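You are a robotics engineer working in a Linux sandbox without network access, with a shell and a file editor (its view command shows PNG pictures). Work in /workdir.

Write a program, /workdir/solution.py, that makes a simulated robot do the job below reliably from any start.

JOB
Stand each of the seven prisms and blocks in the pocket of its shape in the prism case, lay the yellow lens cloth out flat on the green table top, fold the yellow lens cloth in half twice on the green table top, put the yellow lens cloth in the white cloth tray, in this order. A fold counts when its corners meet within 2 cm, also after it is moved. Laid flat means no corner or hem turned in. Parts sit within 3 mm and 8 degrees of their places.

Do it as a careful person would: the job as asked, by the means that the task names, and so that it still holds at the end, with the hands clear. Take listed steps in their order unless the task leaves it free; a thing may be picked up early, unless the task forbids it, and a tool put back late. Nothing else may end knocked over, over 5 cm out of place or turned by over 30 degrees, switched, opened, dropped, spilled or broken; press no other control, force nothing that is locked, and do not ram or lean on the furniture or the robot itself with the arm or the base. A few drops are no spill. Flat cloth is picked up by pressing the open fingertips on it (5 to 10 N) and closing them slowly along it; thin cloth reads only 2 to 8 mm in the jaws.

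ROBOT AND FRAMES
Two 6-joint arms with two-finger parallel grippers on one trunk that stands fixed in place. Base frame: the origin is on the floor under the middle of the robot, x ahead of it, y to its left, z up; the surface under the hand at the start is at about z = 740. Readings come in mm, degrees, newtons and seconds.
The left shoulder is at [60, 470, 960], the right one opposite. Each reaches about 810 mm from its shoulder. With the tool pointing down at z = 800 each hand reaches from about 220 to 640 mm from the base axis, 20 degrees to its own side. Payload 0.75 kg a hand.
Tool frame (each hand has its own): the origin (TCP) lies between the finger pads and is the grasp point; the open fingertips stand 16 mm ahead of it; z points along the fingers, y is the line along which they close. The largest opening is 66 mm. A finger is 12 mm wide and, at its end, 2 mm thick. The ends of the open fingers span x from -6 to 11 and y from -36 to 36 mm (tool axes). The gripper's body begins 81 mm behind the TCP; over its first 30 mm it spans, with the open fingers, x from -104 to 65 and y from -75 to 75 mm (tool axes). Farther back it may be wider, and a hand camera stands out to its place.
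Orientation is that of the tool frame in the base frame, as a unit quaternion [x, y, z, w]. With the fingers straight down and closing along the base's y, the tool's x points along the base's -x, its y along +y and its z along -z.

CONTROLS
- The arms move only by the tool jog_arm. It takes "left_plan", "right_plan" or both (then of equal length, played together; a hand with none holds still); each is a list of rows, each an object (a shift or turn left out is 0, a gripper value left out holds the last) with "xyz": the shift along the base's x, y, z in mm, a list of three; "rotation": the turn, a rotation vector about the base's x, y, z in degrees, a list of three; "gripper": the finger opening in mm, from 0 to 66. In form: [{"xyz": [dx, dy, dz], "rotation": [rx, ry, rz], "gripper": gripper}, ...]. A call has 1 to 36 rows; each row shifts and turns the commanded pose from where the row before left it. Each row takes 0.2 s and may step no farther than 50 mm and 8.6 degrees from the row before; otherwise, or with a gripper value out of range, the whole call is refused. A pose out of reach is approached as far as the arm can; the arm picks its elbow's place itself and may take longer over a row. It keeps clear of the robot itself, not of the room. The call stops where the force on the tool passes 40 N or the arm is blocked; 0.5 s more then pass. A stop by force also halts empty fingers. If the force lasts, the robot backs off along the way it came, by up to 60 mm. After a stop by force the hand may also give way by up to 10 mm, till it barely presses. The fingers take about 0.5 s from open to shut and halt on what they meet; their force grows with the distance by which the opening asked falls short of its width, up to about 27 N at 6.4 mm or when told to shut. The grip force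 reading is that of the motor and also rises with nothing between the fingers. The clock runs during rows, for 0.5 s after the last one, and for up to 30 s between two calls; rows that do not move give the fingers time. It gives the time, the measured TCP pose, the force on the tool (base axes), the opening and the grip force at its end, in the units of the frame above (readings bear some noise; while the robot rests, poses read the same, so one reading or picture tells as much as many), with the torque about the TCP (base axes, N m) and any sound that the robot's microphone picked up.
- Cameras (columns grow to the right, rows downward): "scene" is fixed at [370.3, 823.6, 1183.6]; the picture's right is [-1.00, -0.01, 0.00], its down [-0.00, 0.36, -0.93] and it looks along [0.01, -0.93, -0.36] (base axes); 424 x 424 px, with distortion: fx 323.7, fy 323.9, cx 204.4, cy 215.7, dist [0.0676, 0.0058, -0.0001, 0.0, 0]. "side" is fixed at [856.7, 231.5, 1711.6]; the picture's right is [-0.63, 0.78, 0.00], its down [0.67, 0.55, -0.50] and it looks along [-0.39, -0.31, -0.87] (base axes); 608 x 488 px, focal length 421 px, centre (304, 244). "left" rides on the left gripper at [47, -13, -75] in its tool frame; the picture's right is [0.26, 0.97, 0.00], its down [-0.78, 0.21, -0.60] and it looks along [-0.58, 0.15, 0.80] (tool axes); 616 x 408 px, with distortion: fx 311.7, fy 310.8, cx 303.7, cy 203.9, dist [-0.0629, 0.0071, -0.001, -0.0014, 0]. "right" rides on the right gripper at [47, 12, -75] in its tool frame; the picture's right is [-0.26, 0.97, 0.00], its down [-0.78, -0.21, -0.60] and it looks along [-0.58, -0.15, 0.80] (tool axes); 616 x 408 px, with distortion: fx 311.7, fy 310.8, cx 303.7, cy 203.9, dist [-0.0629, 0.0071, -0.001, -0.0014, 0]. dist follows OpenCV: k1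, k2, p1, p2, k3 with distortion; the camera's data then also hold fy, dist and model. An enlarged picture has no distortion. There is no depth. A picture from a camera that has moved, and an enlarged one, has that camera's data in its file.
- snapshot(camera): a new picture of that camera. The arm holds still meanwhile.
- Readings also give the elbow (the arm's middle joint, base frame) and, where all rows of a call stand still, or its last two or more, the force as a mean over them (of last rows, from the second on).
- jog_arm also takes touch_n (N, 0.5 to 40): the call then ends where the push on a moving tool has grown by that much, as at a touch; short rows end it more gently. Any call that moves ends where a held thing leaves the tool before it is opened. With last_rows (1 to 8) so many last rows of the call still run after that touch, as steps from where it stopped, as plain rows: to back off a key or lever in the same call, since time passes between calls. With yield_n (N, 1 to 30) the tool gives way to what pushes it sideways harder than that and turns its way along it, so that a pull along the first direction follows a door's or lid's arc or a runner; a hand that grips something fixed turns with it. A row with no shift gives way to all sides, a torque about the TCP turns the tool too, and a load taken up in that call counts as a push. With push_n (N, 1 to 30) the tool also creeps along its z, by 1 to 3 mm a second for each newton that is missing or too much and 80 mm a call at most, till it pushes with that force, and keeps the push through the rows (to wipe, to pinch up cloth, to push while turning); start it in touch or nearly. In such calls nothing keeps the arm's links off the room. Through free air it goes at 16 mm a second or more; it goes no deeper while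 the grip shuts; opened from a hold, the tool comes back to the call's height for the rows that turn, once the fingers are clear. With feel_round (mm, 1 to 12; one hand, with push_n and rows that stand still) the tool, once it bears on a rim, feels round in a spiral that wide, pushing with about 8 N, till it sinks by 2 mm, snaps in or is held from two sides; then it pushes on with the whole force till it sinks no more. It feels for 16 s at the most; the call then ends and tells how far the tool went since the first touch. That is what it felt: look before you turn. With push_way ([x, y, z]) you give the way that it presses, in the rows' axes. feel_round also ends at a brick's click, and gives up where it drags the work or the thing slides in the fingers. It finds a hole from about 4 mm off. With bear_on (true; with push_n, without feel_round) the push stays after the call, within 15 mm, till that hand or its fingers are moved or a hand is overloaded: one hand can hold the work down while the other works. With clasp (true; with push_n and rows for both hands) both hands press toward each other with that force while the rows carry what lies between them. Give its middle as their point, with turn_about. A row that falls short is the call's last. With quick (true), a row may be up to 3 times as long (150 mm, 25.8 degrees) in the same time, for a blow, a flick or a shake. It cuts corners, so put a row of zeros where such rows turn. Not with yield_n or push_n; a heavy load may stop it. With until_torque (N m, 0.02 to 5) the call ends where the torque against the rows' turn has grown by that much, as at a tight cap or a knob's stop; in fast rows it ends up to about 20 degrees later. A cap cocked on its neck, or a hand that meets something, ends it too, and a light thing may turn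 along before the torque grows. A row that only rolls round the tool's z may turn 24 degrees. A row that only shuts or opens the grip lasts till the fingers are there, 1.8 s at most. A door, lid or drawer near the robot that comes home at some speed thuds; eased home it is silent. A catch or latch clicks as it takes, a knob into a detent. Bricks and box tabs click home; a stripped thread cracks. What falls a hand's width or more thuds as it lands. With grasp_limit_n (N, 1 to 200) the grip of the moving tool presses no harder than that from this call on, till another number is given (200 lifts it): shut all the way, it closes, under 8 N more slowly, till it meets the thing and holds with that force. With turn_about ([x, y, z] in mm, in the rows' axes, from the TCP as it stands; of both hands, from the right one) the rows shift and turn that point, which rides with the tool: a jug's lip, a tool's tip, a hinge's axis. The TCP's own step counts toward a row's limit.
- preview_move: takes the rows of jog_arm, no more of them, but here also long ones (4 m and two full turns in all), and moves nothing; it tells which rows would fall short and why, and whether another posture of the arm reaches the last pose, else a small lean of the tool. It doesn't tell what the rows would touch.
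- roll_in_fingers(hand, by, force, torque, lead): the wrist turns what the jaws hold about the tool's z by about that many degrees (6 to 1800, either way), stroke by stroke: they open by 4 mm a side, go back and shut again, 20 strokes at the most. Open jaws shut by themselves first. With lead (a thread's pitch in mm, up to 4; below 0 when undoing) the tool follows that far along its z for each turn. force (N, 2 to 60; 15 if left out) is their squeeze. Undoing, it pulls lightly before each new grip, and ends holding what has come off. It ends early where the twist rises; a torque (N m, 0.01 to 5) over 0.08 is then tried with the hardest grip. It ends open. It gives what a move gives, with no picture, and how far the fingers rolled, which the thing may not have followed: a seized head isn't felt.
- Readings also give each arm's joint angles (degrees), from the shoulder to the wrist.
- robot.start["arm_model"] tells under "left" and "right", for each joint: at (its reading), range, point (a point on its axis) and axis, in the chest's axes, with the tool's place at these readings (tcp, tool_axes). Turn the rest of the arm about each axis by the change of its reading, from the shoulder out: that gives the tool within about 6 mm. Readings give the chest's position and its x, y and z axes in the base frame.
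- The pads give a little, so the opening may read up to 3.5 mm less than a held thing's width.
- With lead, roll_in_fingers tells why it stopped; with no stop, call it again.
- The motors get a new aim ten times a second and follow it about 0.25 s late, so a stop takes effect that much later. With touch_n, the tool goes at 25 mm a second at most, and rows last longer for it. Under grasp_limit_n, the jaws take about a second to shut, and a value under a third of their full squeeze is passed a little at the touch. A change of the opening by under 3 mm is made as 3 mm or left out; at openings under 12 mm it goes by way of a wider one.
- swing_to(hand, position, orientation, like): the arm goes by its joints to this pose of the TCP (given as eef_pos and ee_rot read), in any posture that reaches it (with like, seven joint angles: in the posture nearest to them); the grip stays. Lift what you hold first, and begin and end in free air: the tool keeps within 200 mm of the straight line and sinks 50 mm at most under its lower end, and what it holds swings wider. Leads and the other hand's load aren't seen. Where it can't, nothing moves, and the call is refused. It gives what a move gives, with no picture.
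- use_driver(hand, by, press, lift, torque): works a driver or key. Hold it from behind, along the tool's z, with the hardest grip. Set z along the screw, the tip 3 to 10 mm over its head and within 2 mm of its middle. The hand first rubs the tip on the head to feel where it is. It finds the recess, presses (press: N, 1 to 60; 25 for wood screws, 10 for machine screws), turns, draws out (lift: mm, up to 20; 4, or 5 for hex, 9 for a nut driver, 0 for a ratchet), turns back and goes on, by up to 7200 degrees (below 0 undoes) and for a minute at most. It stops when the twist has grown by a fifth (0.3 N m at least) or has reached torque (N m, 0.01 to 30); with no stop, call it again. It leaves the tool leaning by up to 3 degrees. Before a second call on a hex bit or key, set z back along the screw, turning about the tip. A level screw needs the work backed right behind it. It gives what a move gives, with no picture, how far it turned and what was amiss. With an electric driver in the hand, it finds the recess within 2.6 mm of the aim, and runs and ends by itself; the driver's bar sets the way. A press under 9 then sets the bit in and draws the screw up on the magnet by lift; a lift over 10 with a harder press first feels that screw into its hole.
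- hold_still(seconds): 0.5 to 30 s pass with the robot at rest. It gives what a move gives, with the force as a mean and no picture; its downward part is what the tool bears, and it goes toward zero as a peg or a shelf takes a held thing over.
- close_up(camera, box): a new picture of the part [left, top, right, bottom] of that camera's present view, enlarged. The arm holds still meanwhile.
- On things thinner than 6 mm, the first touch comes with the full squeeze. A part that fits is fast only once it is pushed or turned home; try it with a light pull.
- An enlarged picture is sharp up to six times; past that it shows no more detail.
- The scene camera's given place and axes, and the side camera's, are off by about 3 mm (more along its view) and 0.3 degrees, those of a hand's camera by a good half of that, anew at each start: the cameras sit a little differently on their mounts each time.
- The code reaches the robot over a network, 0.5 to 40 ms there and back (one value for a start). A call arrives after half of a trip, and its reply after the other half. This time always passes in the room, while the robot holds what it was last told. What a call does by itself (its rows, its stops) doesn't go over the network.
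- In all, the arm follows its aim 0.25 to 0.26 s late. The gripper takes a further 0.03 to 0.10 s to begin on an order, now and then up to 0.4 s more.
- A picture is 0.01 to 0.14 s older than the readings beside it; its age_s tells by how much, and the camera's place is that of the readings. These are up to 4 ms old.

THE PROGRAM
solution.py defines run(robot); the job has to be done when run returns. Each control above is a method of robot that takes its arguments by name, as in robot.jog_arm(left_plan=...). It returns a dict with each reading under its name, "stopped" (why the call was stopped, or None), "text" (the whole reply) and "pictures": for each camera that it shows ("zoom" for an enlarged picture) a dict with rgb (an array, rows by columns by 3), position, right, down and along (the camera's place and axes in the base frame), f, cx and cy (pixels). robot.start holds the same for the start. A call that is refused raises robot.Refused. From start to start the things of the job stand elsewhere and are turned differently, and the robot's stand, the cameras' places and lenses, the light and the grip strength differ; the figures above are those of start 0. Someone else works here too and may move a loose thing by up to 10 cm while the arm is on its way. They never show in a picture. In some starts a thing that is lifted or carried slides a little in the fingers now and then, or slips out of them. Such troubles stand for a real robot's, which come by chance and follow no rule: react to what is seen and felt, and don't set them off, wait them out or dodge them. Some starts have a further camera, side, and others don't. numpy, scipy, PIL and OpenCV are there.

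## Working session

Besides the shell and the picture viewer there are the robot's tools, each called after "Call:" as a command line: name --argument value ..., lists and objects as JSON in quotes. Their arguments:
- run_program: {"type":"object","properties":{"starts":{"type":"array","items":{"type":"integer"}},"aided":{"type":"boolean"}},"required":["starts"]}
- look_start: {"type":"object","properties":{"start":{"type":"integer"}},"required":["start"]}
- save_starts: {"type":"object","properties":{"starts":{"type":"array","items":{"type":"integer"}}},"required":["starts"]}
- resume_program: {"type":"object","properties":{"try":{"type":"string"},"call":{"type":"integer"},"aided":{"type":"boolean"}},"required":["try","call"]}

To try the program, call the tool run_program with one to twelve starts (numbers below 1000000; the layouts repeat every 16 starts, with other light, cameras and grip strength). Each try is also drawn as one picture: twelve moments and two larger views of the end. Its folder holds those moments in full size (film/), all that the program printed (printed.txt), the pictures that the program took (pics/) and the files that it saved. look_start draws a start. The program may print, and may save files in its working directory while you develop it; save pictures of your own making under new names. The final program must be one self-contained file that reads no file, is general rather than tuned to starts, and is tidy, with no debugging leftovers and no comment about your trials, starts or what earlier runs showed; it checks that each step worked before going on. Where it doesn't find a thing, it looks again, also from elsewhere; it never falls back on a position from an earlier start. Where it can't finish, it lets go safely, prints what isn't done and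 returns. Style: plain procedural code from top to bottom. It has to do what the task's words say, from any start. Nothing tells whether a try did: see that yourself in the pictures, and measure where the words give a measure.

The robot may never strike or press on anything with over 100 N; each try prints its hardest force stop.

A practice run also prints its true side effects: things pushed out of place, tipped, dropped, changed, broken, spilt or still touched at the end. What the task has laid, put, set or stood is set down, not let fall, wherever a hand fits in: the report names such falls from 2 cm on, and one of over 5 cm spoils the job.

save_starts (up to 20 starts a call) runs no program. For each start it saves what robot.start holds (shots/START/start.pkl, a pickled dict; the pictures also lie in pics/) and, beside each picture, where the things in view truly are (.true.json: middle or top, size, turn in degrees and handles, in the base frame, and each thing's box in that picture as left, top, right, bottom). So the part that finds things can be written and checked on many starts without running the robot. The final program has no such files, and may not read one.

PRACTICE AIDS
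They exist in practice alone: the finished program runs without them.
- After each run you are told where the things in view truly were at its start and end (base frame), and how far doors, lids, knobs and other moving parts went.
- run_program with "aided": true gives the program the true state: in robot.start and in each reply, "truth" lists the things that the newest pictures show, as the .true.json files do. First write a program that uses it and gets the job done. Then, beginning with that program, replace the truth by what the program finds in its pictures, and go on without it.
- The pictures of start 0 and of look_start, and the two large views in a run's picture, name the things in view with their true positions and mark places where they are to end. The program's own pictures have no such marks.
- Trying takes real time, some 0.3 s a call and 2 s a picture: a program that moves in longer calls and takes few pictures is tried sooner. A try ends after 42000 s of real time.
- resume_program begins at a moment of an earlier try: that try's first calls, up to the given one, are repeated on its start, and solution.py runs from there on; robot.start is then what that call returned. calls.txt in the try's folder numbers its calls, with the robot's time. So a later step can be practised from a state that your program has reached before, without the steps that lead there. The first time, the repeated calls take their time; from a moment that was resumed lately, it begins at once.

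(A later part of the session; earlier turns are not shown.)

```bash
cd /workdir && cat src/82_stroke.py src/85_spread.py
```

```text
# ---------------------------------------------------------------- sliding and smoothing the cloth

# One step of two fingertips that walk along the cloth, row by row: the hand's tilt, its advance and its opening.
FINGER_STEP = [(8, 0.0, 14), (8, 0.0, 14), (8, 4.5, 23), (8, 4.5, 23), (0, 4.5, 23), (0, 4.5, 23),
               (-8, 4.5, 23), (-8, 4.5, 23), (-8, 9.0, 14), (-8, 9.0, 14), (0, 9.0, 14)]


def slide_off(hands, shifts):
    return move({hand: [shifted(tool(hand), shift) for shift in shifts] for hand in hands}, 10.0)


def rows_through(poses):
    return [{"xyz": (b[0] - a[0]).round(3).tolist(), "rotation": to_rotvec(b[1] @ a[1].T).round(3).tolist()}
            for a, b in zip(poses, poses[1:])]


def rocked(pose, rotvec):
    """A pose turned about its fingertips."""
    R = to_matrix(rotvec) @ pose[1]
    return pose[0] + (pose[1] - R) @ TIP, R


def come_down(chosen):
    """Bring the hands over their stances and set them down gently."""
    def poses(height):
        return {hand: shifted(way["pose"], height * UP) for hand, way in chosen.items()}

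    over = {hand: posture_for(hand, pose, 0.0) for hand, pose in poses(45.0).items()}
    swing_all({hand: q for hand, q in over.items() if q is not None}, TABLE_Z + 45.0, max(way["gape"] for way in chosen.values()))
    settle(poses(10.0), 1.5, 2)
    move({hand: [pose] for hand, pose in poses(0.0).items()}, 4.0)


def riding_stances(hand, frames, yaws, gape):
    """Stances on the origin of the first of some frames, from which a hand can go along with it to the others."""
    ways = stances(hand, [(frames[0][0] + 2.0 * UP, yaw, lean, 2.0 * k)
                          for k, yaw in enumerate(yaws) for lean in (-30, -15, 0, 15, 30, 40, 47)], gape)
    points = things()
    for way in ways:
        way["own"] = compose(inverse(frames[0]), way["pose"])
        for pose in [shifted(way["pose"], 45.0 * UP)] + [shifted(compose(frame, way["own"]), -4.0 * UP) for frame in frames[1:]]:
            way["cost"] += effort(hand, pose)[1] if clearance(pose, gape, points) > 5.0 else np.inf
    return sorted((way for way in ways if way["cost"] < np.inf), key=lambda way: way["cost"])


def slide(first, last, spots):
    """Slide the cloth from one pose to another, with the fingertips of the left and the right hand on two spots of it.
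    Tells whether they reach that far."""
    count = min(int(np.max(np.divide(gap(first, last), (8.0, 3.5)))) + 1, 33)
    spots, frames, options = np.c_[spots, [0.0, 0.0]], {}, {}
    for hand, spot in zip(HANDS, spots):
        taut = 3.0 * unit(spot - spots.mean(axis=0))
        frames[hand] = [compose(blend(first, last, t), (spot + t * taut, np.eye(3))) for t in np.linspace(0.0, 1.0, count + 1)]
        stages = [frames[hand][k] for k in (0, count // 2, count)]
        outward = heading(first[1] @ stages[1][1].T @ (stages[1][0] - world[hand]["shoulder"]))
        options[hand] = riding_stances(hand, stages, outward + np.array([0.0, -20.0, 20.0, -40.0, 40.0]), 50.0)
    chosen = next(joint_stances(options), None)
    if chosen is None:
        log("NO SLIDE", first[0], last[0], spots[0], {h: len(w) for h, w in options.items()})
        return False
    come_down(chosen)
    rub({hand: rows_through([compose(frame, way["own"]) for frame in frames[hand]]) for hand, way in chosen.items()}, 2.0)
    probe("slid", [])
    world["cloth"] = last[0]
    slide_off(HANDS, [40.0 * UP])
    return True


def draw(first, last):
    """Draw the open cloth from one pose to another by its leading part, as pushing would wrinkle it."""
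    lead = np.clip(4.0 * (last[0] - first[0]) @ first[1][:, 0], -65.0, 85.0)
    return any(slide(first, last, [(share * lead, 105.0), (share * lead, -105.0)]) for share in (1.0, 0.7, 0.3))


def swivel(first, angle):
    """Turn the open cloth on its place, in two stages."""
    place, spot = world["place"], 120.0 * bearing(90.0 - angle / 4)[:2]
    return all(slide(pose, (place[0], turn(2, 0.53 * angle)), [spot, -spot]) for pose in (first, place))


def scrape(first):
    """Let the cloth's near hem hang over the table's edge and draw it back, which unrolls what is tucked under there."""
    place = world["place"]
    over = np.array([world["edge"] + CLOTH_SIDE / 2 - 58.0, place[0][1], TABLE_Z]), place[1]
    return world["edge"] > 210.0 and draw(first, over) and draw(shifted(over, [8.0, 0.0, 0.0]), shifted(place, [15.0, 0.0, 0.0]))


def treading_stances(hand, corner):
    """Stances from which a hand's fingertips can walk outward over a corner; the best first."""
    stages, ways = [(np.array([depth, 0.0, 0.0]), turn(1, tilt)) for depth, tilt in ((56, 0), (56, 8), (56, -8), (10, 8), (10, -8))], []
    for off in (0.0, -12.0, 12.0, -24.0, 24.0, -36.0, 36.0):
        frame = frame_of(dict(corner, inward=corner["inward"] + off))
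        ways += [dict(way, axes=frame[1].T, cost=way["cost"] + abs(off)) for way in riding_stances(
            hand, [compose(frame, stage) for stage in stages], corner["inward"] + off + np.array([-90.0, 90.0]), 14.0)]
    return sorted(ways, key=lambda way: way["cost"])


def tread(corners):
    """Press corners flat: the fingertips of a hand walk outward over each, one stepping on while the other bears."""
    options = {hand: treading_stances(hand, corner) for hand, corner in corners.items()}
    chosen = next((ways for hands in (HANDS, HANDS[:1], HANDS[1:])
                   for ways in joint_stances({hand: options[hand] for hand in hands})), None)
    log("  tread", chosen and {h: (round(w["yaw"]), w["lean"]) for h, w in chosen.items()})
    if chosen is None:
        return
    step_aside(hand for hand in HANDS if hand not in chosen)
    come_down(chosen)
    rows = {}
    for hand, way in chosen.items():
        inward, axis, _ = way["axes"]
        rows[hand] = rows_through([way["pose"]] + [shifted(rocked(way["pose"], tilt * axis), -out * inward) for tilt, out, _ in FINGER_STEP])
        for k in (2, 8):
            rows[hand][k]["gripper"] = FINGER_STEP[k][2]
    for _ in range(2):
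        rub({hand: 3 * own for hand, own in rows.items()}, 3.0)
    probe("trod", chosen)
    slide_off(chosen, [40.0 * UP])


def open_corners(outline):
    """The corners of a cloth that lies open, though maybe not flat, counter-clockwise from the far left; else None."""
    if outline is None:
        return None
    quad = quadrangle(outline, 0.0)
    if area_of(outline) < 0.87 * CLOTH_SIDE ** 2 or np.abs(sides_of(quad) - 283.0).max() > 32.0:
        return None
    corners = [corner_of(outline, quad, k) for k in range(4)]
    log("OPEN", [(round(c["short"]), round(c["blunt"])) for c in corners], sides_of(quad).round())
    return corners if all(-12.0 < corner["short"] < 36.0 for corner in corners) else None


def doubtful_hems(corners, slack):
    """For the left, near, right and far hem: whether it or one of its corners may be turned in."""
    blunt = np.array([corner["blunt"] + 0.5 * corner["short"] > 15.0 + slack for corner in corners])
    short = sides_of([corner["at"] for corner in corners]) < CLOTH_SIDE - 13.0 - slack
    return blunt | np.roll(blunt, -1) | np.roll(short, 1) | np.roll(short, -1)


def flatten(corners, slack):
    """Rid the open cloth of turned-in corners and hems. Tells whether it lies flat then.

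    All corners are pressed flat; each hem that is still in doubt is turned toward the robot and drawn over the table's edge.
    """
    scraped, rough = np.zeros(4, bool), [(0, 3), (1, 2)]
    for _ in range(16):
        doubtful, pose = doubtful_hems(corners, slack), pose_of(np.array([corner["at"] for corner in corners]))
        due = doubtful & ~scraped
        log("FLATTEN", doubtful * 1, scraped * 1, rough)
        if rough:
            tread({hand: corners[k] for hand, k in zip(HANDS, rough.pop())})
        elif not due.any():
            return not doubtful.any()
        elif due[1]:
            scraped[1], rough = True, [(1, 2)]
            if not scrape(pose):
                return False
        else:
            way = -1 if due[2] and not due[0] else 1
            scraped = np.roll(scraped, way)
            if not swivel(pose, 90.0 * way):
                return False
        corners = open_corners(see_cloth())
        if corners is None:
            break
    return False


# ---------------------------------------------------------------- spreading the cloth

def spot_on(outline, k, doubt):
    """A point of an outline, described like a corner."""
    ahead, behind = outline[(k + 12) % len(outline)] - outline[k], outline[k - 12] - outline[k]
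    angle = (heading(behind) - heading(ahead)) % 360.0
    return {"at": outline[k], "inward": heading(ahead) + angle / 2, "angle": angle, "doubt": doubt}


def likely_corners(outline, last):
    """An outline's corners, with less doubt on those that the last lay makes likely to be the cloth's own."""
    corners, is_open = corners_along(outline), area_of(outline) > 0.72 * CLOTH_SIDE ** 2
    known = [(spot, doubt) for spot, doubt in last["held"] if doubt < 12.0 or is_open]
    if last["out"] is not None:
        known.append((outline[(outline @ last["out"][:2]).argmax()], 0.0))
    for spot, doubt in known:
        near = [corner for corner in corners if np.linalg.norm(corner["at"] - spot[:2]) < 32.0]
        if not near:
            near = [spot_on(outline, np.linalg.norm(outline - spot[:2], axis=1).argmin(), 40.0)]
            corners += near
        corner = min(near, key=lambda corner: corner["doubt"])
        corner["doubt"] = corner["doubt"] + 20.0 if is_open and doubt else 1.0 + 0.2 * min(corner["doubt"], 40.0)
    for corner in corners:
        corner["doubt"] += 25.0 * sum(np.linalg.norm(corner["at"] - spot) < 40.0 for spot in last["missed"])
    return corners


def pairs_along(outline, corners, spent):
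    """Pairs of spots on an outline that may be neighbouring corners of the cloth, with their doubt; the best first."""
    pairs = []
    for first in sorted(corners, key=lambda corner: corner["doubt"])[:4]:
        within = np.linalg.norm(outline - first["at"], axis=1) < 0.85 * CLOTH_SIDE
        for second in corners + [spot_on(outline, k, 50.0) for k in np.flatnonzero(within != np.roll(within, 1))]:
            span = np.linalg.norm(first["at"] - second["at"])
            doubt = first["doubt"] + min(second["doubt"], 50.0) + 0.15 * max(0.0, 275.0 - span) + 1.5 * max(0.0, span - 298.0)
            if spent and all(min(np.linalg.norm(c["at"] - spot[:2]) for spot in spent) < 55.0 for c in (first, second)):
                doubt += 70.0
            if span > 150.0 and first["doubt"] < min(second["doubt"], 35.0):
                pairs.append((doubt, first, second))
    return sorted(pairs, key=lambda pair: pair[0])


def trailing(outline, left, right):
    """1 if the cloth lies beyond the line between two spots, as the robot sees it; -1 if it lies before it."""
    return 1.0 if (outline.mean(axis=0) - right["at"]) @ bearing(heading(left["at"] - right["at"]) - 90.0)[:2] > 0 else -1.0


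def turned_stances(pair, out):
    """Stances for both hands on a pair of spots that suit them also when the cloth has been trailed along `out`."""
    line, across = pair[0]["at"] - pair[1]["at"], world["place"][1][:, 1]
    options = {}
    for hand, corner, side in zip(HANDS, pair, (0.5, -0.5)):
        end = world["place"][0] - CLOTH_SIDE / 2 * out + side * np.linalg.norm(line) * across
        outward = heading(end - world[hand]["shoulder"]) - heading(across) + heading(line)
        options[hand] = pinch_stances(hand, corner, lambda yaw: 0.25 * max(0.0, abs(wrap(yaw - outward)) - 45.0))
    return next(joint_stances(options), None)


def opening_hold(outline, last):
    """The stances from which a crumpled cloth is likeliest to open, of both hands or else of one, or None; and the way
    in which both hands are to trail it."""
    corners, spent = likely_corners(outline, last), [spot for spot, _ in last["held"]]
    if len(spent) == 1 and last["out"] is not None:
        spent.append(outline[(outline @ last["out"][:2]).argmax()])
    best, (ahead, across, _) = (110.0, None, None), world["place"][1].T
    for doubt, *pair in pairs_along(outline, corners, spent)[:6]:
        for left, right in (pair, pair[::-1]):
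            twist, out = abs(wrap(heading(left["at"] - right["at"]) - heading(across))), trailing(outline, left, right) * ahead
            chosen = twist < 125.0 and doubt < best[0] and turned_stances((left, right), out)
            if chosen:
                cost = doubt + 0.05 * twist + 0.2 * sum(way["cost"] for way in chosen.values())
                best = min(best, (cost, chosen, out), key=lambda option: option[0])
    if best[1] is None:
        for corner, hand in itertools.product(corners, HANDS):
            for way in pinch_stances(hand, corner)[:1]:
                best = min(best, (corner["doubt"] + 0.3 * way["cost"] - 1e3, {hand: way}, None), key=lambda option: option[0])
    return best[1:]


def hang_and_lay(chosen, out, last):
    """Pinch the cloth at these stances, let it hang and trail it onto its place. Gives a record of that lay."""
    place = world["place"]
    step_aside(hand for hand in HANDS if hand not in chosen)
    if not pinch(chosen):
        return dict(last, missed=last["missed"] + [way["corner"]["at"] for way in chosen.values()])
    if len(chosen) == 1:
        out = trail_across(*chosen, place)
    elif not lay_down(place[0] - (CLOTH_SIDE / 2 - 15.0) * out + 10.0 * place[1][:, 0], out, heading(place[1][:, 1])):
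        out = None
    held = [(tip(hand), way["corner"]["doubt"]) for hand, way in chosen.items()]
    put_down(place)
    world["cloth"] = place[0]
    return {"held": [] if out is None else held, "out": out, "missed": []}


def spread_cloth():
    """Hang the cloth from spots ever nearer to two of its corners till it lies open, and flatten it. Tells whether it
    lies flat."""
    last, slack = {"held": [], "out": None, "missed": []}, 0.0
    for _ in range(16):
        outline = see_cloth()
        world["last"] = last
        checkpoint("w%d" % _)
        corners = open_corners(outline)
        if corners:
            if flatten(corners, slack):
                return True
            outline, last, slack = see_cloth(), {"held": [], "out": None, "missed": []}, slack + 3.0
        chosen, out = (None, None) if outline is None else opening_hold(outline, last)
        log("CHOSE", chosen and {h: (w["corner"]["at"].round().tolist(), round(w["corner"]["doubt"])) for h, w in chosen.items()})
        if chosen is None:
            return False
        last = hang_and_lay(chosen, out, last)
    return False
```

```bash
cd /workdir && cat src/20_move.py src/70_cloth.py; cat dev/hooks.py dev/e74.py dev/e73.py dev/full.py
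```

```text
# ---------------------------------------------------------------- moving the arms

# A joint rests short of its command: its weight sags it, and friction holds it anywhere in a band.
# An arm's "slack" tells where in that band each joint is, from -1 to 1.
SAG = np.array([0.0, 0.17, 0.125, 0.5, 0.6, 0.0])
BAND = np.array([0.15, 0.50, 0.48, 0.12, 0.20, 0.15])
BAND_PER_LOAD = np.array([0.0, 0.09, 0.0, 0.0, 0.0, 0.0])


def friction_band(hand, q):
    return BAND + BAND_PER_LOAD * np.abs(gravity_load(hand, q))


def command_for(hand, q, slack):
    return q - SAG * gravity_load(hand, q) + slack * friction_band(hand, q)


def take_readings(reply, commands=None):
    """Note a reply; `commands` holds the last joint command of each hand that was moved."""
    world["readings"] = reply
    for hand in HANDS:
        arm = world[hand]
        q = read_joints(hand, reply)
        if commands and hand in commands:
            command = q if reply["stopped"] else commands[hand]
            slack = (command - command_for(hand, q, 0.0)) / friction_band(hand, q)
            arm["slack"] = np.clip(slack, -1.0, 1.0)
        arm["q"] = q
    return reply


def rows_along(hand, path):
    """The rows that lead the joints through `path`, and the last joint command."""
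    arm = world[hand]
    q, slack = arm["q"], arm["slack"]
    command = command_for(hand, q, slack)
    pose, rows = chain(hand, command)[0], []
    for target in path:
        moving = np.abs(target - q) > 0.03
        slack, q = np.where(moving, np.sign(target - q), slack), np.where(moving, target, q)
        command = command_for(hand, target, slack)
        ahead = chain(hand, command)[0]
        rows.append({"xyz": ahead[0] - pose[0], "rotation": to_rotvec(ahead[1] @ pose[1].T)})
        pose = ahead
    return rows, command


def within_row_limits(rows):
    """Carry what exceeds a row's limits over to the next row."""
    shift, twist, result = np.zeros(3), np.eye(3), []
    for row in rows:
        shift, twist = shift + row["xyz"], to_matrix(row["rotation"]) @ twist
        step = shift * min(1.0, 49.0 / (np.linalg.norm(shift) + 1e-9))
        rotvec = to_rotvec(twist)
        rotvec *= min(1.0, 8.5 / (np.linalg.norm(rotvec) + 1e-9))
        shift, twist = shift - step, twist @ to_matrix(-rotvec)
        result.append(dict(row, xyz=step.tolist(), rotation=rotvec.tolist()))
    return result


def follow(paths, grips=None, **options):
    """Lead one or both hands through joint paths of equal length; `grips` gives openings row by row."""
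    count = len(next(iter(paths.values())))
    for first in range(0, count, 36):
        plans, commands = {}, {}
        for hand, path in paths.items():
            rows, commands[hand] = rows_along(hand, path[first:first + 36])
            for row, grip in zip(rows, (grips or {}).get(hand, [])[first:first + 36]):
                row["gripper"] = float(np.clip(grip, 0.0, 66.0))
            plans[hand + "_plan"] = within_row_limits(rows)
        reply = take_readings(world["robot"].jog_arm(**plans, **options), commands)
        if reply["stopped"]:
            return False
    return True


def pace(tracks, speed):
    """Rows for dense joint tracks of equal length: at most `speed` mm a row, easing in and out."""
    effort = 0.0
    for hand, track in tracks.items():
        poses = [chain(hand, q)[0] for q in track]
        steps = np.array([gap(a, b) for a, b in zip(poses, poses[1:])])
        swing = np.abs(np.diff(track, axis=0)).max(axis=1)
        effort = np.maximum(effort, np.max([steps[:, 0] / speed, steps[:, 1] / 7.0, swing / 12.0], axis=0))
    marks = np.r_[0.0, np.cumsum(effort + 1e-9)]
    count = int(np.ceil(marks[-1])) + (2 if marks[-1] > 1.0 else 1 if marks[-1] > 0.3 else 0)
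    weights = np.minimum(np.minimum(np.arange(1, count + 1) / 2.0, np.arange(count, 0, -1) / 2.5), 1.0)
    at = np.cumsum(weights) / weights.sum() * marks[-1]
    return {hand: np.array([np.interp(at, marks, joint) for joint in np.array(track).T]).T
            for hand, track in tracks.items()}


def straight_track(hand, poses, q=None, steps=8):
    """Joints along straight lines through `poses`, from q on; None where the arm cannot follow them."""
    track = [world[hand]["q"] if q is None else q]
    for goal in poses:
        origin = tool_at(hand, track[-1])
        for t in np.arange(1, steps + 1) / steps:
            ahead = joints_for(hand, blend(origin, goal, t), track[-1], margin=0.5)
            if ahead is None or np.abs(ahead - track[-1]).max() > 60.0:
                return None
            track.append(ahead)
    return np.array(track)


def move(goals, speed=30.0, grips=None, **options):
    """Move hands in straight lines through their lists of poses. Tells whether they got through."""
    tracks = {hand: straight_track(hand, poses) for hand, poses in goals.items()}
    if any(track is None for track in tracks.values()):
        return False
    return follow(pace(tracks, speed), {hand: [grip] for hand, grip in (grips or {}).items()}, **options)


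def settle(goals, tolerance=1.0, tries=3):
    """Bring hands to their poses, correcting until they are within `tolerance`."""
    for _ in range(tries):
        off = {hand: [pose] for hand, pose in goals.items()
               if np.max(np.array(gap(tool(hand), pose)) / [1.0, 0.6]) > tolerance}
        if not off or not move(off, speed=15.0):
            break
    return all(gap(tool(hand), pose)[0] < 3.0 * tolerance for hand, pose in goals.items())


def set_grips(grips, rows=1, **options):
    """Open or shut fingers, evenly over some rows, with the arms at rest."""
    plans = {hand + "_plan": [{"gripper": float(np.clip(g, 0.0, 66.0))}
                              for g in np.linspace(opening(hand), grip, rows + 1)[1:]]
             for hand, grip in grips.items()}
    return take_readings(world["robot"].jog_arm(**plans, **options))


# A finger's sections in the tool frame: z, least and greatest x, and its inner and outer y from the pad.
FINGER = np.array([[-75.0, -25, 23, 5, 28], [-51, -36, 27, 4, 28], [-34, -29, 13, 3, 24], [16, -7, 5.5, 0, 2.5]])
# The rest of the hand as boxes (middle and half size): rail, camera, housing and wrist.
BODY = np.array([[[0, 0, -95], [33, 77, 16]], [[42, 0, -89], [23, 25, 11]],
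                 [[-75, 0, -118], [40, 27, 22]], [[0, 0, -175], [42, 45, 65]]], float)


def box_corners(centre, half):
    return np.asarray(centre, float) + np.array(list(itertools.product((-1, 1), repeat=3))) * half


def finger_corners(section, gape, side):
    z, x_low, x_high, y_in, y_out = section
    return np.array([[x, side * (gape / 2 + y), z] for x in (x_low, x_high) for y in (y_in, y_out)])


BODY_CORNERS = np.concatenate([box_corners(*box) for box in BODY])


def lowest_point(pose, gape=66.0, load=()):
    """Height of the lowest point of the hand and of the points `load` (tool frame) that it carries."""
    fingers = [finger_corners(section, gape, side) for section in FINGER for side in (-1, 1)]
    return apply(pose, np.concatenate([BODY_CORNERS, *fingers, np.reshape(load, (-1, 3))]))[:, 2].min()


def clearance(pose, gape, points):
    """Distance from the hand, with the space between its fingers, to the nearest of some points."""
    local = apply(inverse(pose), np.reshape(points, (-1, 3)))
    x, y, z = local.T
    x_low, x_high, _, y_out = (np.interp(z, FINGER[:, 0], column) for column in FINGER[:, 1:].T)
    beyond = [np.c_[np.maximum(x_low - x, x - x_high), np.abs(y) - gape / 2 - y_out, np.abs(z + 30.0) - 46.0]]
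    beyond += [np.abs(local - middle) - half for middle, half in BODY]
    return min(np.linalg.norm(part.clip(0), axis=1).min(initial=np.inf) for part in beyond)


def swing_track(hand, goal, floor, load):
    """Joints from here to the joints `goal`, arched to keep the hand above `floor`; a load is kept at that height."""
    track = np.linspace(world[hand]["q"], goal, 25)
    ends = [lowest_point(tool_at(hand, q), load=load) for q in track[[0, -1]]]
    for k, way in enumerate(track[1:-1], 1):
        least = min(floor, ends[0] + 25.0 * k, ends[1] + 25.0 * (24 - k))
        most = max(floor, ends[0] - 10.0 * k, ends[1] - 10.0 * (24 - k)) if len(load) else np.inf
        for _ in range(6):
            pose = tool_at(hand, way)
            height = lowest_point(pose, load=load)
            lack = np.clip(height, least, most) - height
            if abs(lack) < 1.0:
                break
            way[1] -= np.degrees(lack / max(np.linalg.norm((pose[0] - world[hand]["shoulder"])[:2]), 250.0))
    return track


def swing(hand, goal, floor=TABLE_Z + 70.0, speed=45.0, grip=None, load=()):
    """Take a hand through free air to the joints `goal`. Tells whether it arrived."""
    for _ in range(2):
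        follow(pace({hand: swing_track(hand, goal, floor, load)}, speed), None if grip is None else {hand: [grip]})
        if gap(tool(hand), tool_at(hand, goal))[0] < 15.0 and np.abs(world[hand]["q"] - goal).max() < 25.0:
            return True
    return False


# ---------------------------------------------------------------- seeing the cloth and the tray

CLOTH_SIDE, TRAY_SIDE, TRAY_HEIGHT = 290.0, 210.0, 25.0
MAP_STEP = 2.0
MAP = grid_on((150, -800), (950, 600), MAP_STEP, TABLE_Z + 1.5)
SQUARE = np.array([[1.0, 1], [-1, 1], [-1, -1], [1, -1]]) / 2


def cloth_mask(view):
    r, g, b = np.moveaxis(cv2.GaussianBlur(view["rgb"], (0, 0), 0.6) + 4.0, -1, 0).clip(1.0)
    return (r * g > 3.0 * b * b) & (r > 0.9 * g) & (r < 1.55 * g) & (g > 35)


def largest_patch(mask):
    labels = ndimage.label(mask)[0]
    return ndimage.binary_fill_holes(labels == 1 + np.bincount(labels.ravel(), minlength=2)[1:].argmax())


def depth_in(region):
    """How far each cell of the map lies inside a region; below zero outside it."""
    inner, outer = (cv2.distanceTransform(part.astype(np.uint8), cv2.DIST_L2, 5) for part in (region, ~region))
    return (inner - outer - np.where(region, 0.5, -0.5)).clip(-500, 500) * MAP_STEP


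def map_at(values, points):
    cells = (np.asarray(points, float)[..., :2] - MAP[0, 0, :2]) / MAP_STEP
    return ndimage.map_coordinates(values, [cells[..., 1], cells[..., 0]], order=1, mode="nearest")


def region_of(polygon):
    cells = (np.asarray(polygon)[:, :2] - MAP[0, 0, :2]) / MAP_STEP * 16
    return cv2.fillPoly(np.zeros(MAP.shape[:2], np.uint8), [cells.round().astype(np.int32)], 1, shift=4) > 0


def outline_of(region):
    """Points round a region of the map, counter-clockwise and 2 mm apart."""
    contours = cv2.findContours(region.astype(np.uint8), cv2.RETR_EXTERNAL, cv2.CHAIN_APPROX_NONE)[0]
    line = max(contours, key=len)[::-1, 0] * MAP_STEP + MAP[0, 0, :2]
    line = ndimage.gaussian_filter1d(line, 0.8, axis=0, mode="wrap")
    line = np.r_[line, line[:1]]
    marks = np.r_[0.0, np.cumsum(np.linalg.norm(np.diff(line, axis=0), axis=1))]
    return np.array([np.interp(np.arange(0.0, marks[-1] - 1.0, 2.0), marks, axis) for axis in line.T]).T


def rectangle(place, length, width):
    """The corners of a level rectangle round a pose, counter-clockwise from its far left one."""
    return apply(place, np.c_[SQUARE * [length, width], np.zeros(4)])


def swing_all(goals, floor=TABLE_Z + 70.0, grip=66.0):
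    """Take hands through free air to their joints, together."""
    tracks = {hand: swing_track(hand, q, floor, ()) for hand, q in goals.items()}
    follow(pace(tracks, 45.0), {hand: [grip] for hand in goals})
    return all(gap(tool(hand), tool_at(hand, q))[0] < 15.0 or swing(hand, q, floor) for hand, q in goals.items())


def rest(hand):
    return posture_for(hand, (world[hand]["shoulder"] + [280.0, 0.0, 60.0], pointing(0.0, 15.0)))


def step_aside(hands):
    for hand in hands:
        if np.abs(world[hand]["q"] - rest(hand)).max() > 5.0:
            swing(hand, rest(hand))


def reach_to(hand, point):
    return np.linalg.norm(np.asarray(point)[..., :2] - world[hand]["shoulder"][:2], axis=-1)


def watch(spot):
    """Pictures of a spot of the table from high above, taken by the hands that are near enough."""
    target, goals = lifted(spot, TABLE_Z), {}
    near = sorted(HANDS, key=lambda hand: reach_to(hand, target))
    near = near if reach_to(near[1], target) <= 770.0 else near[:1]
    for hand in near:
        outward = heading(target - world[hand]["shoulder"])
        options = (viewpoint(hand, target, distance, sight_line(outward, tilt), (305, 95 + 50 * len(near)), outward)
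                   for distance, tilt in ((510.0, 18.0), (460.0, 5.0), (435.0, -8.0), (380.0, -15.0)))
        goals[hand] = next((q for q in options if q is not None), None)
    near = [hand for hand in near if goals[hand] is not None]
    if len(near) == 2 and apart({hand: {"q": q, "pose": tool_at(hand, q), "gape": 66.0} for hand, q in goals.items()}) < 30.0:
        near = near[:1]
    swing_all({hand: goals[hand] if hand in near else rest(hand) for hand in HANDS})
    return [look(hand) for hand in near]


def chart(views):
    """Maps of the cloth, of the bare table and of all that the views show."""
    yellow, seen = share_seen(views, [cloth_mask(view) for view in views], MAP)
    green = share_seen(views, [table_and_glass(view)[0] for view in views], MAP)[0]
    return largest_patch(yellow > np.maximum(0.3, 1.1 * green)), green > 0.3, seen > 0.5


def see_cloth():
    """The cloth's outline, from as many views as it takes to see all of it; None if it is nowhere on the table."""
    views, spot, outline = [], world["cloth"], None
    elsewhere = [(450, -50), (520, -380), (520, 250), (680, -250), (420, -600), (420, 550)]
    for _ in range(7):
        views += watch(spot)
        cloth, _, seen = chart(views)
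        if cloth.sum() * MAP_STEP ** 2 < 5000.0:
            spot = elsewhere[0]
            elsewhere = elsewhere[1:] + [spot]
            continue
        outline, world["cloth"] = outline_of(cloth), MAP[cloth].mean(axis=0)
        cut = outline[map_at(depth_in(seen), outline) < 3.0]
        if len(cut) < 3:
            break
        spot = cut[np.linalg.norm(cut - spot[:2], axis=1).argmax()]
    return outline


def area_of(outline):
    return cv2.contourArea(outline.astype(np.float32))


def four_corners(outline, out):
    """An outline's corners as a rectangle's, counter-clockwise from the far left one as seen along the heading `out`."""
    yaw = out + wrap(cv2.minAreaRect(outline.astype(np.float32))[2] - out, 90.0)
    return [{"at": outline[(outline @ bearing(yaw + angle)[:2]).argmax()], "inward": yaw + angle + 180.0, "angle": 90.0}
            for angle in (45.0, 135.0, 225.0, 315.0)]


def shape_of(outline, corners):
    """The lengths of the left, near, right and far side between four corners, and how far the outline strays from them."""
    points = np.array([corner["at"] for corner in corners])
    stray = max(abs(cv2.pointPolygonTest(points.astype(np.float32), point, True)) for point in outline.tolist())
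    return np.linalg.norm(np.roll(points, -1, axis=0) - points, axis=1), stray


def quadrangle(outline, out):
    """Where straight lines along an outline's four sides meet, counter-clockwise from the far left as seen along `out`."""
    ends, lines = np.array([corner["at"] for corner in four_corners(outline, out)]), []
    for first, last in zip(ends, np.roll(ends, -1, axis=0)):
        length, along = np.linalg.norm(last - first), unit(last - first)
        x, y = np.array([along, [-along[1], along[0]]]) @ (outline - (first + last) / 2).T
        own = (np.abs(x) < 0.5 * length - 14.0) & (np.abs(y) < 35.0)
        dx, dy, *point = cv2.fitLine((outline[own] if own.sum() > 5 else np.array([first, last])).astype(np.float32),
                                     cv2.DIST_HUBER, 1.5, 0.01, 0.01).ravel()
        lines.append([-dy, dx, dy * point[0] - dx * point[1]])
    meetings = np.cross(np.roll(lines, 1, axis=0), lines)
    return meetings[:, :2] / (meetings[:, 2:] + 1e-9)


def on_side(quad, side, share=0.5):
    """A spot on the left, near, right or far side (0 to 3) of a quadrangle, described like a corner."""
    first, last = quad[side], quad[(side + 1) % 4]
    return {"at": first + share * (last - first), "inward": heading(last - first) + 90.0, "angle": 180.0, "square": True}


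def corner_of(outline, quad, k):
    """A corner of the cloth's quadrangle, with how far the cloth stops short of it and how blunt it is there."""
    inward = heading(unit(quad[k - 1] - quad[k]) + unit(quad[(k + 1) % 4] - quad[k]))
    depth, across = ((outline - quad[k]) @ turn(2, inward)[:2, :2]).T
    return {"at": quad[k], "inward": inward, "short": depth.min(), "blunt": np.ptp(across[depth < depth.min() + 9.0]) - 18.0}


def frame_of(spot):
    return lifted(spot["at"], TABLE_Z), turn(2, spot["inward"])


def pose_of(quad):
    return lifted(quad.mean(axis=0), TABLE_Z), turn(2, heading(quad[0] + quad[3] - quad[1] - quad[2]))


def sides_of(quad):
    return np.linalg.norm(np.roll(quad, -1, axis=0) - quad, axis=1)


def find_tray(views):
    """The pose of the tray's floor, by matching a white square on the green; None if the views do not show it."""
    greens = [table_and_glass(view)[0] for view in views]
    whites = [(view["rgb"].min(axis=2) > 85) & ~green & ~cloth_mask(view) for view, green in zip(views, greens)]
    white, green = (share_seen(views, masks, MAP + (TRAY_HEIGHT - 4.0) * UP)[0] for masks in (whites, greens))
    evidence, half, best = np.float32(white * (MAP[..., 0] > 200.0) - green), 90, (0.0, None)
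    for yaw in np.arange(-45.0, 45.0, 1.5):
        pattern = np.zeros((2 * half + 1, 2 * half + 1), np.float32)
        for side, value in ((TRAY_SIDE + 40.0, -1.0), (TRAY_SIDE, 1.0), (TRAY_SIDE - 70.0, 0.3)):
            corners = (SQUARE @ turn(2, yaw)[:2, :2].T * side / MAP_STEP + half) * 16
            cv2.fillPoly(pattern, [corners.round().astype(np.int32)], value, shift=4)
        _, score, _, (x, y) = cv2.minMaxLoc(cv2.filter2D(evidence, -1, pattern / np.abs(pattern).sum()))
        if score > best[0]:
            best = (score, (lifted(MAP[y, x], TABLE_Z + 3.0), turn(2, yaw)))
    return best[1] if best[0] > 0.4 else None


def corners_along(outline):
    """The convex corners of an outline, each with its place, inward bisector and angle."""
    def angles(reach):
        ahead, behind = np.roll(outline, -reach, axis=0) - outline, np.roll(outline, reach, axis=0) - outline
        return np.degrees(np.arctan2(behind[:, 1], behind[:, 0]) - np.arctan2(ahead[:, 1], ahead[:, 0])) % 360, ahead

    wide, ahead = angles(14)
    fine = angles(6)[0]
    blunt = wide + fine
    peaks = np.flatnonzero((blunt == ndimage.minimum_filter1d(blunt, 21, mode="wrap")) & (wide < 150))
    return [{"at": outline[k], "inward": heading(ahead[k]) + wide[k] / 2, "angle": wide[k],
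             "doubt": abs(wide[k] - 92.0) + 0.7 * abs(fine[k] - 98.0)} for k in peaks]


def choose_place(room):
    """The pose at which the flat cloth has room on the table, within reach of both hands."""
    clear = depth_in(~region_of(rectangle(world["case"], *2 * CASE_HALF[:2])))
    middles = grid_on((390, -220), (425, 5), 5.0, TABLE_Z).reshape(-1, 1, 3)
    rim = middles + along_outline(SQUARE * 295.0, 20.0, 0.0)[0]
    nearest = map_at(clear, rim).min(axis=1)
    cost = 2.0 * (30.0 - map_at(room, rim[:, rim[0, :, 0] > 280.0]).min(axis=1)).clip(0)
    cost += 3.0 * (30.0 - nearest).clip(0) + 0.3 * (70.0 - nearest).clip(0) - 0.5 * middles[:, 0, 0]
    reach = reach_to("left", middles + [147.0, 147.0, 0.0])[:, 0]
    cost += 0.1 * reach + 0.4 * (reach - 670.0).clip(0) + 10.0 * (reach - 700.0).clip(0)
    return middles[cost.argmin(), 0], np.eye(3)


# ================= DEV HOOKS (not in the final program)
import pickle as _pk, time as _tm, traceback as _tb
VERBOSE=False; _out=[]; VIEWS=[]; MOVES=[]; TRUTH={}
def log(*a):
    if not _out: _out.append(open('out.txt','w'))
    np.set_printoptions(precision=2,suppress=True,linewidth=200)
    _out[0].write('[%d %.0fs] '%(_Rob.n,world.get('readings',{}).get('clock',0))+' '.join(('%.2f'%x if isinstance(x,float) else str(x)) for x in a)+'\n'); _out[0].flush()
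class _Rob:
    n=0
    def __init__(s,r): s.r=r; s.start=r.start; s.Refused=r.Refused; s.note(r.start)
    def note(s,o):
        for t in o.get('truth') or []: TRUTH[t['name']]=t
    def __getattr__(s,name):
        def f(**k):
            o=getattr(s.r,name)(**k); _Rob.n+=1; s.note(o)
            if o.get('stopped'): log('STOPPED',name,o['stopped'][:150])
            if k.get('push_n') and VERBOSE: log('TEXT',o['text'][:900].replace('\n',' | '))
            for key in o:
                if 'short' in key: log('SHORT',key,str(o[key])[:150])
            return o
        return f
_look=look
def look(camera,around=None):
    v=_look(camera,around); v['n']=_Rob.n
    VIEWS.append(dict(v,rgb=cv2.imencode('.png',v['rgb'].astype(np.uint8))[1],tag=world.get('tag'),truth=dict(TRUTH)))
    return v
_follow=follow
def follow(paths,grips=None,**o):
    before={h:(world[h]['q'].copy(),world[h]['slack'].copy()) for h in paths}
    r=_follow(paths,grips,**o)
    for h in paths: MOVES.append((h,before[h],np.array(paths[h]),world[h]['q'].copy(),r,o))
    return r
def dump():
    _pk.dump(dict(views=VIEWS,moves=MOVES,world={k:v for k,v in world.items() if k not in('robot','readings')},truth=TRUTH,ckpt=CKPT),open('log.pkl','wb'))
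def dev_run(robot,fn):
    try: fn(_Rob(robot))
    except Exception: log(_tb.format_exc()); print("EXC",_tb.format_exc()[-200:])
    finally: log('cpu',_tm.process_time()); dump()
CKPT={}
def checkpoint(name):
    w={k:v for k,v in world.items() if k not in('robot','surveyed','lenses')}
    w['readings']={k:v for k,v in w['readings'].items() if k not in('pictures','truth')}
    w['lenses']={c:dict(v,rgb=v['rgb'].shape) for c,v in world['lenses'].items()}
    CKPT[name]=(_Rob.n,_pk.dumps(w)); log('CHECKPOINT',name,_Rob.n)
def restore(robot,blob):
    import base64,zlib
    n,b=_pk.loads(zlib.decompress(base64.b64decode(blob))); world.update(_pk.loads(b)); _Rob.n=n; world['robot']=robot
    for v in world['lenses'].values(): v['rgb']=np.zeros(v['rgb'],np.float32)
def main(robot):
    resume(robot); world['place']=(np.array([420.,-110,740]),np.eye(3)); cloth_job(lambda: first_fold() or make_packet() or stow_packet())
def main(robot):
    prepare(robot); cloth_job()
trace('next_transfer','pick','set_down','put_aside','insert','check_seats','stand_prisms',args=1)
def main(robot):
    wake_up(robot); locate_case(); swing('right',rest('right'),grip=66.)
    calibrate_arm('left',['left']); print('prisms',stand_prisms(),world['readings']['clock'])
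    swing('left',rest('left')); calibrate_arm('right',['left','right'])
    checkpoint('prisms'); clear_place(); checkpoint('cal'); cloth_job()
```

```bash
cd /workdir && ls; ls runs 2>/dev/null | tail -15; cat dev/st.sh dev/fs.sh dev/l3.sh
```

```text
__pycache__
dev
pics
runs
shots
solution.py
src
src_old
src_v2
src_v3
start0
v
095_start39
096_start39
097_start32
097_start33
097_start34
097_start35
097_start37
097_start38
097_start39
097_start40
097_start41
097_start42
097_start46
097_start47
098_start35
cd /workdir; for r in runs/$1*; do echo "== ${r#runs/}"; sed '/CHECKPOINT flat/q' $r/out.txt | grep -E "STATE 0.(8[5-9]|9)|STATE 1|tread|scrape|swivel|flatten|NO SLIDE" | sed -E "s/^\[([0-9]+) [0-9]+s\] +/\1 /; s/STATE //; s/\(\) -> //; s/ open .*//; s/^[0-9]+ tread \{'left.*right.*/T/; s/^[0-9]+ (scrape|swivel) True/\1/; s/^[0-9]+ NO SLIDE.*/ns/" | awk '{ if (length($0)<8) printf "%s ", $0; else print }' ; done
cd /workdir; for r in runs/$1*; do echo "== ${r#runs/}"; grep -E "RES [^bf]|RES fold|mouth|reseat|bites|FAILED|NO WAY|Trace|STOP|verdict False|turn_page.*False" $r/out.txt | sed -E "s/^\[([0-9]+) [0-9]+s\] +/\1 /; s/RES //; s/'//g; s/\.0+\b//g; s/np.float64//g; s/([0-9]\.[0-9])[0-9]+/\1/g; s/\], \[/|/g; s/ +/ /g; s/bites \{.*\}/jaws/; s/^[0-9]+ mouth (.)[a-z]+ corner (\S+) crown (\S+) foot (\S+) height (\S+) length (\S+)/~\1 c\2 f\4 h\5 L\6;/" | awk '{ if (substr($0,1,1)=="~") printf "%s ", substr($0,2); else print }' | grep -vE "${2:-xxxx}" | cut -c1-230; done
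cd /workdir; date; r=$(ls -d runs/$1* | head -1); grep -vE "inspect|verdict|cpu${2:+|$2}" $r/out.txt | sed -E "s/^\[([0-9]+) [0-9]+s\]/\1/; s/, 74[01]\]/]/g; s/array//g; s/np.float64//g; s/'//g; s/([0-9]\.[0-9])[0-9]+/\1/g; s/, /,/g; s/ +/ /g; s/\],\[/|/g" | cut -c1-170
```

```bash
cd /workdir; grep -h "PINCH" runs/09[0-7]*/out.txt runs/08[5-9]*/out.txt | grep -E "corner 9 .* d[0-5] z[0-3] " | sed -E 's/.*open ([0-9.]+).*/\1/' | sort -n | uniq -c
```

```text
     11 0.00
      1 0.60
      1 1.30
      3 1.40
      3 1.50
     14 1.60
     21 1.70
     20 1.80
      4 1.90
      7 2.00
      2 2.10
      2 2.20
      1 2.30
      1 2.40
      1 2.50
      1 2.60
      1 2.70
      1 2.80
      1 2.90
      1 3.10
      1 3.60
      1 3.90
      1 6.00
      1 9.90
      1 10.50
      1 10.60
```

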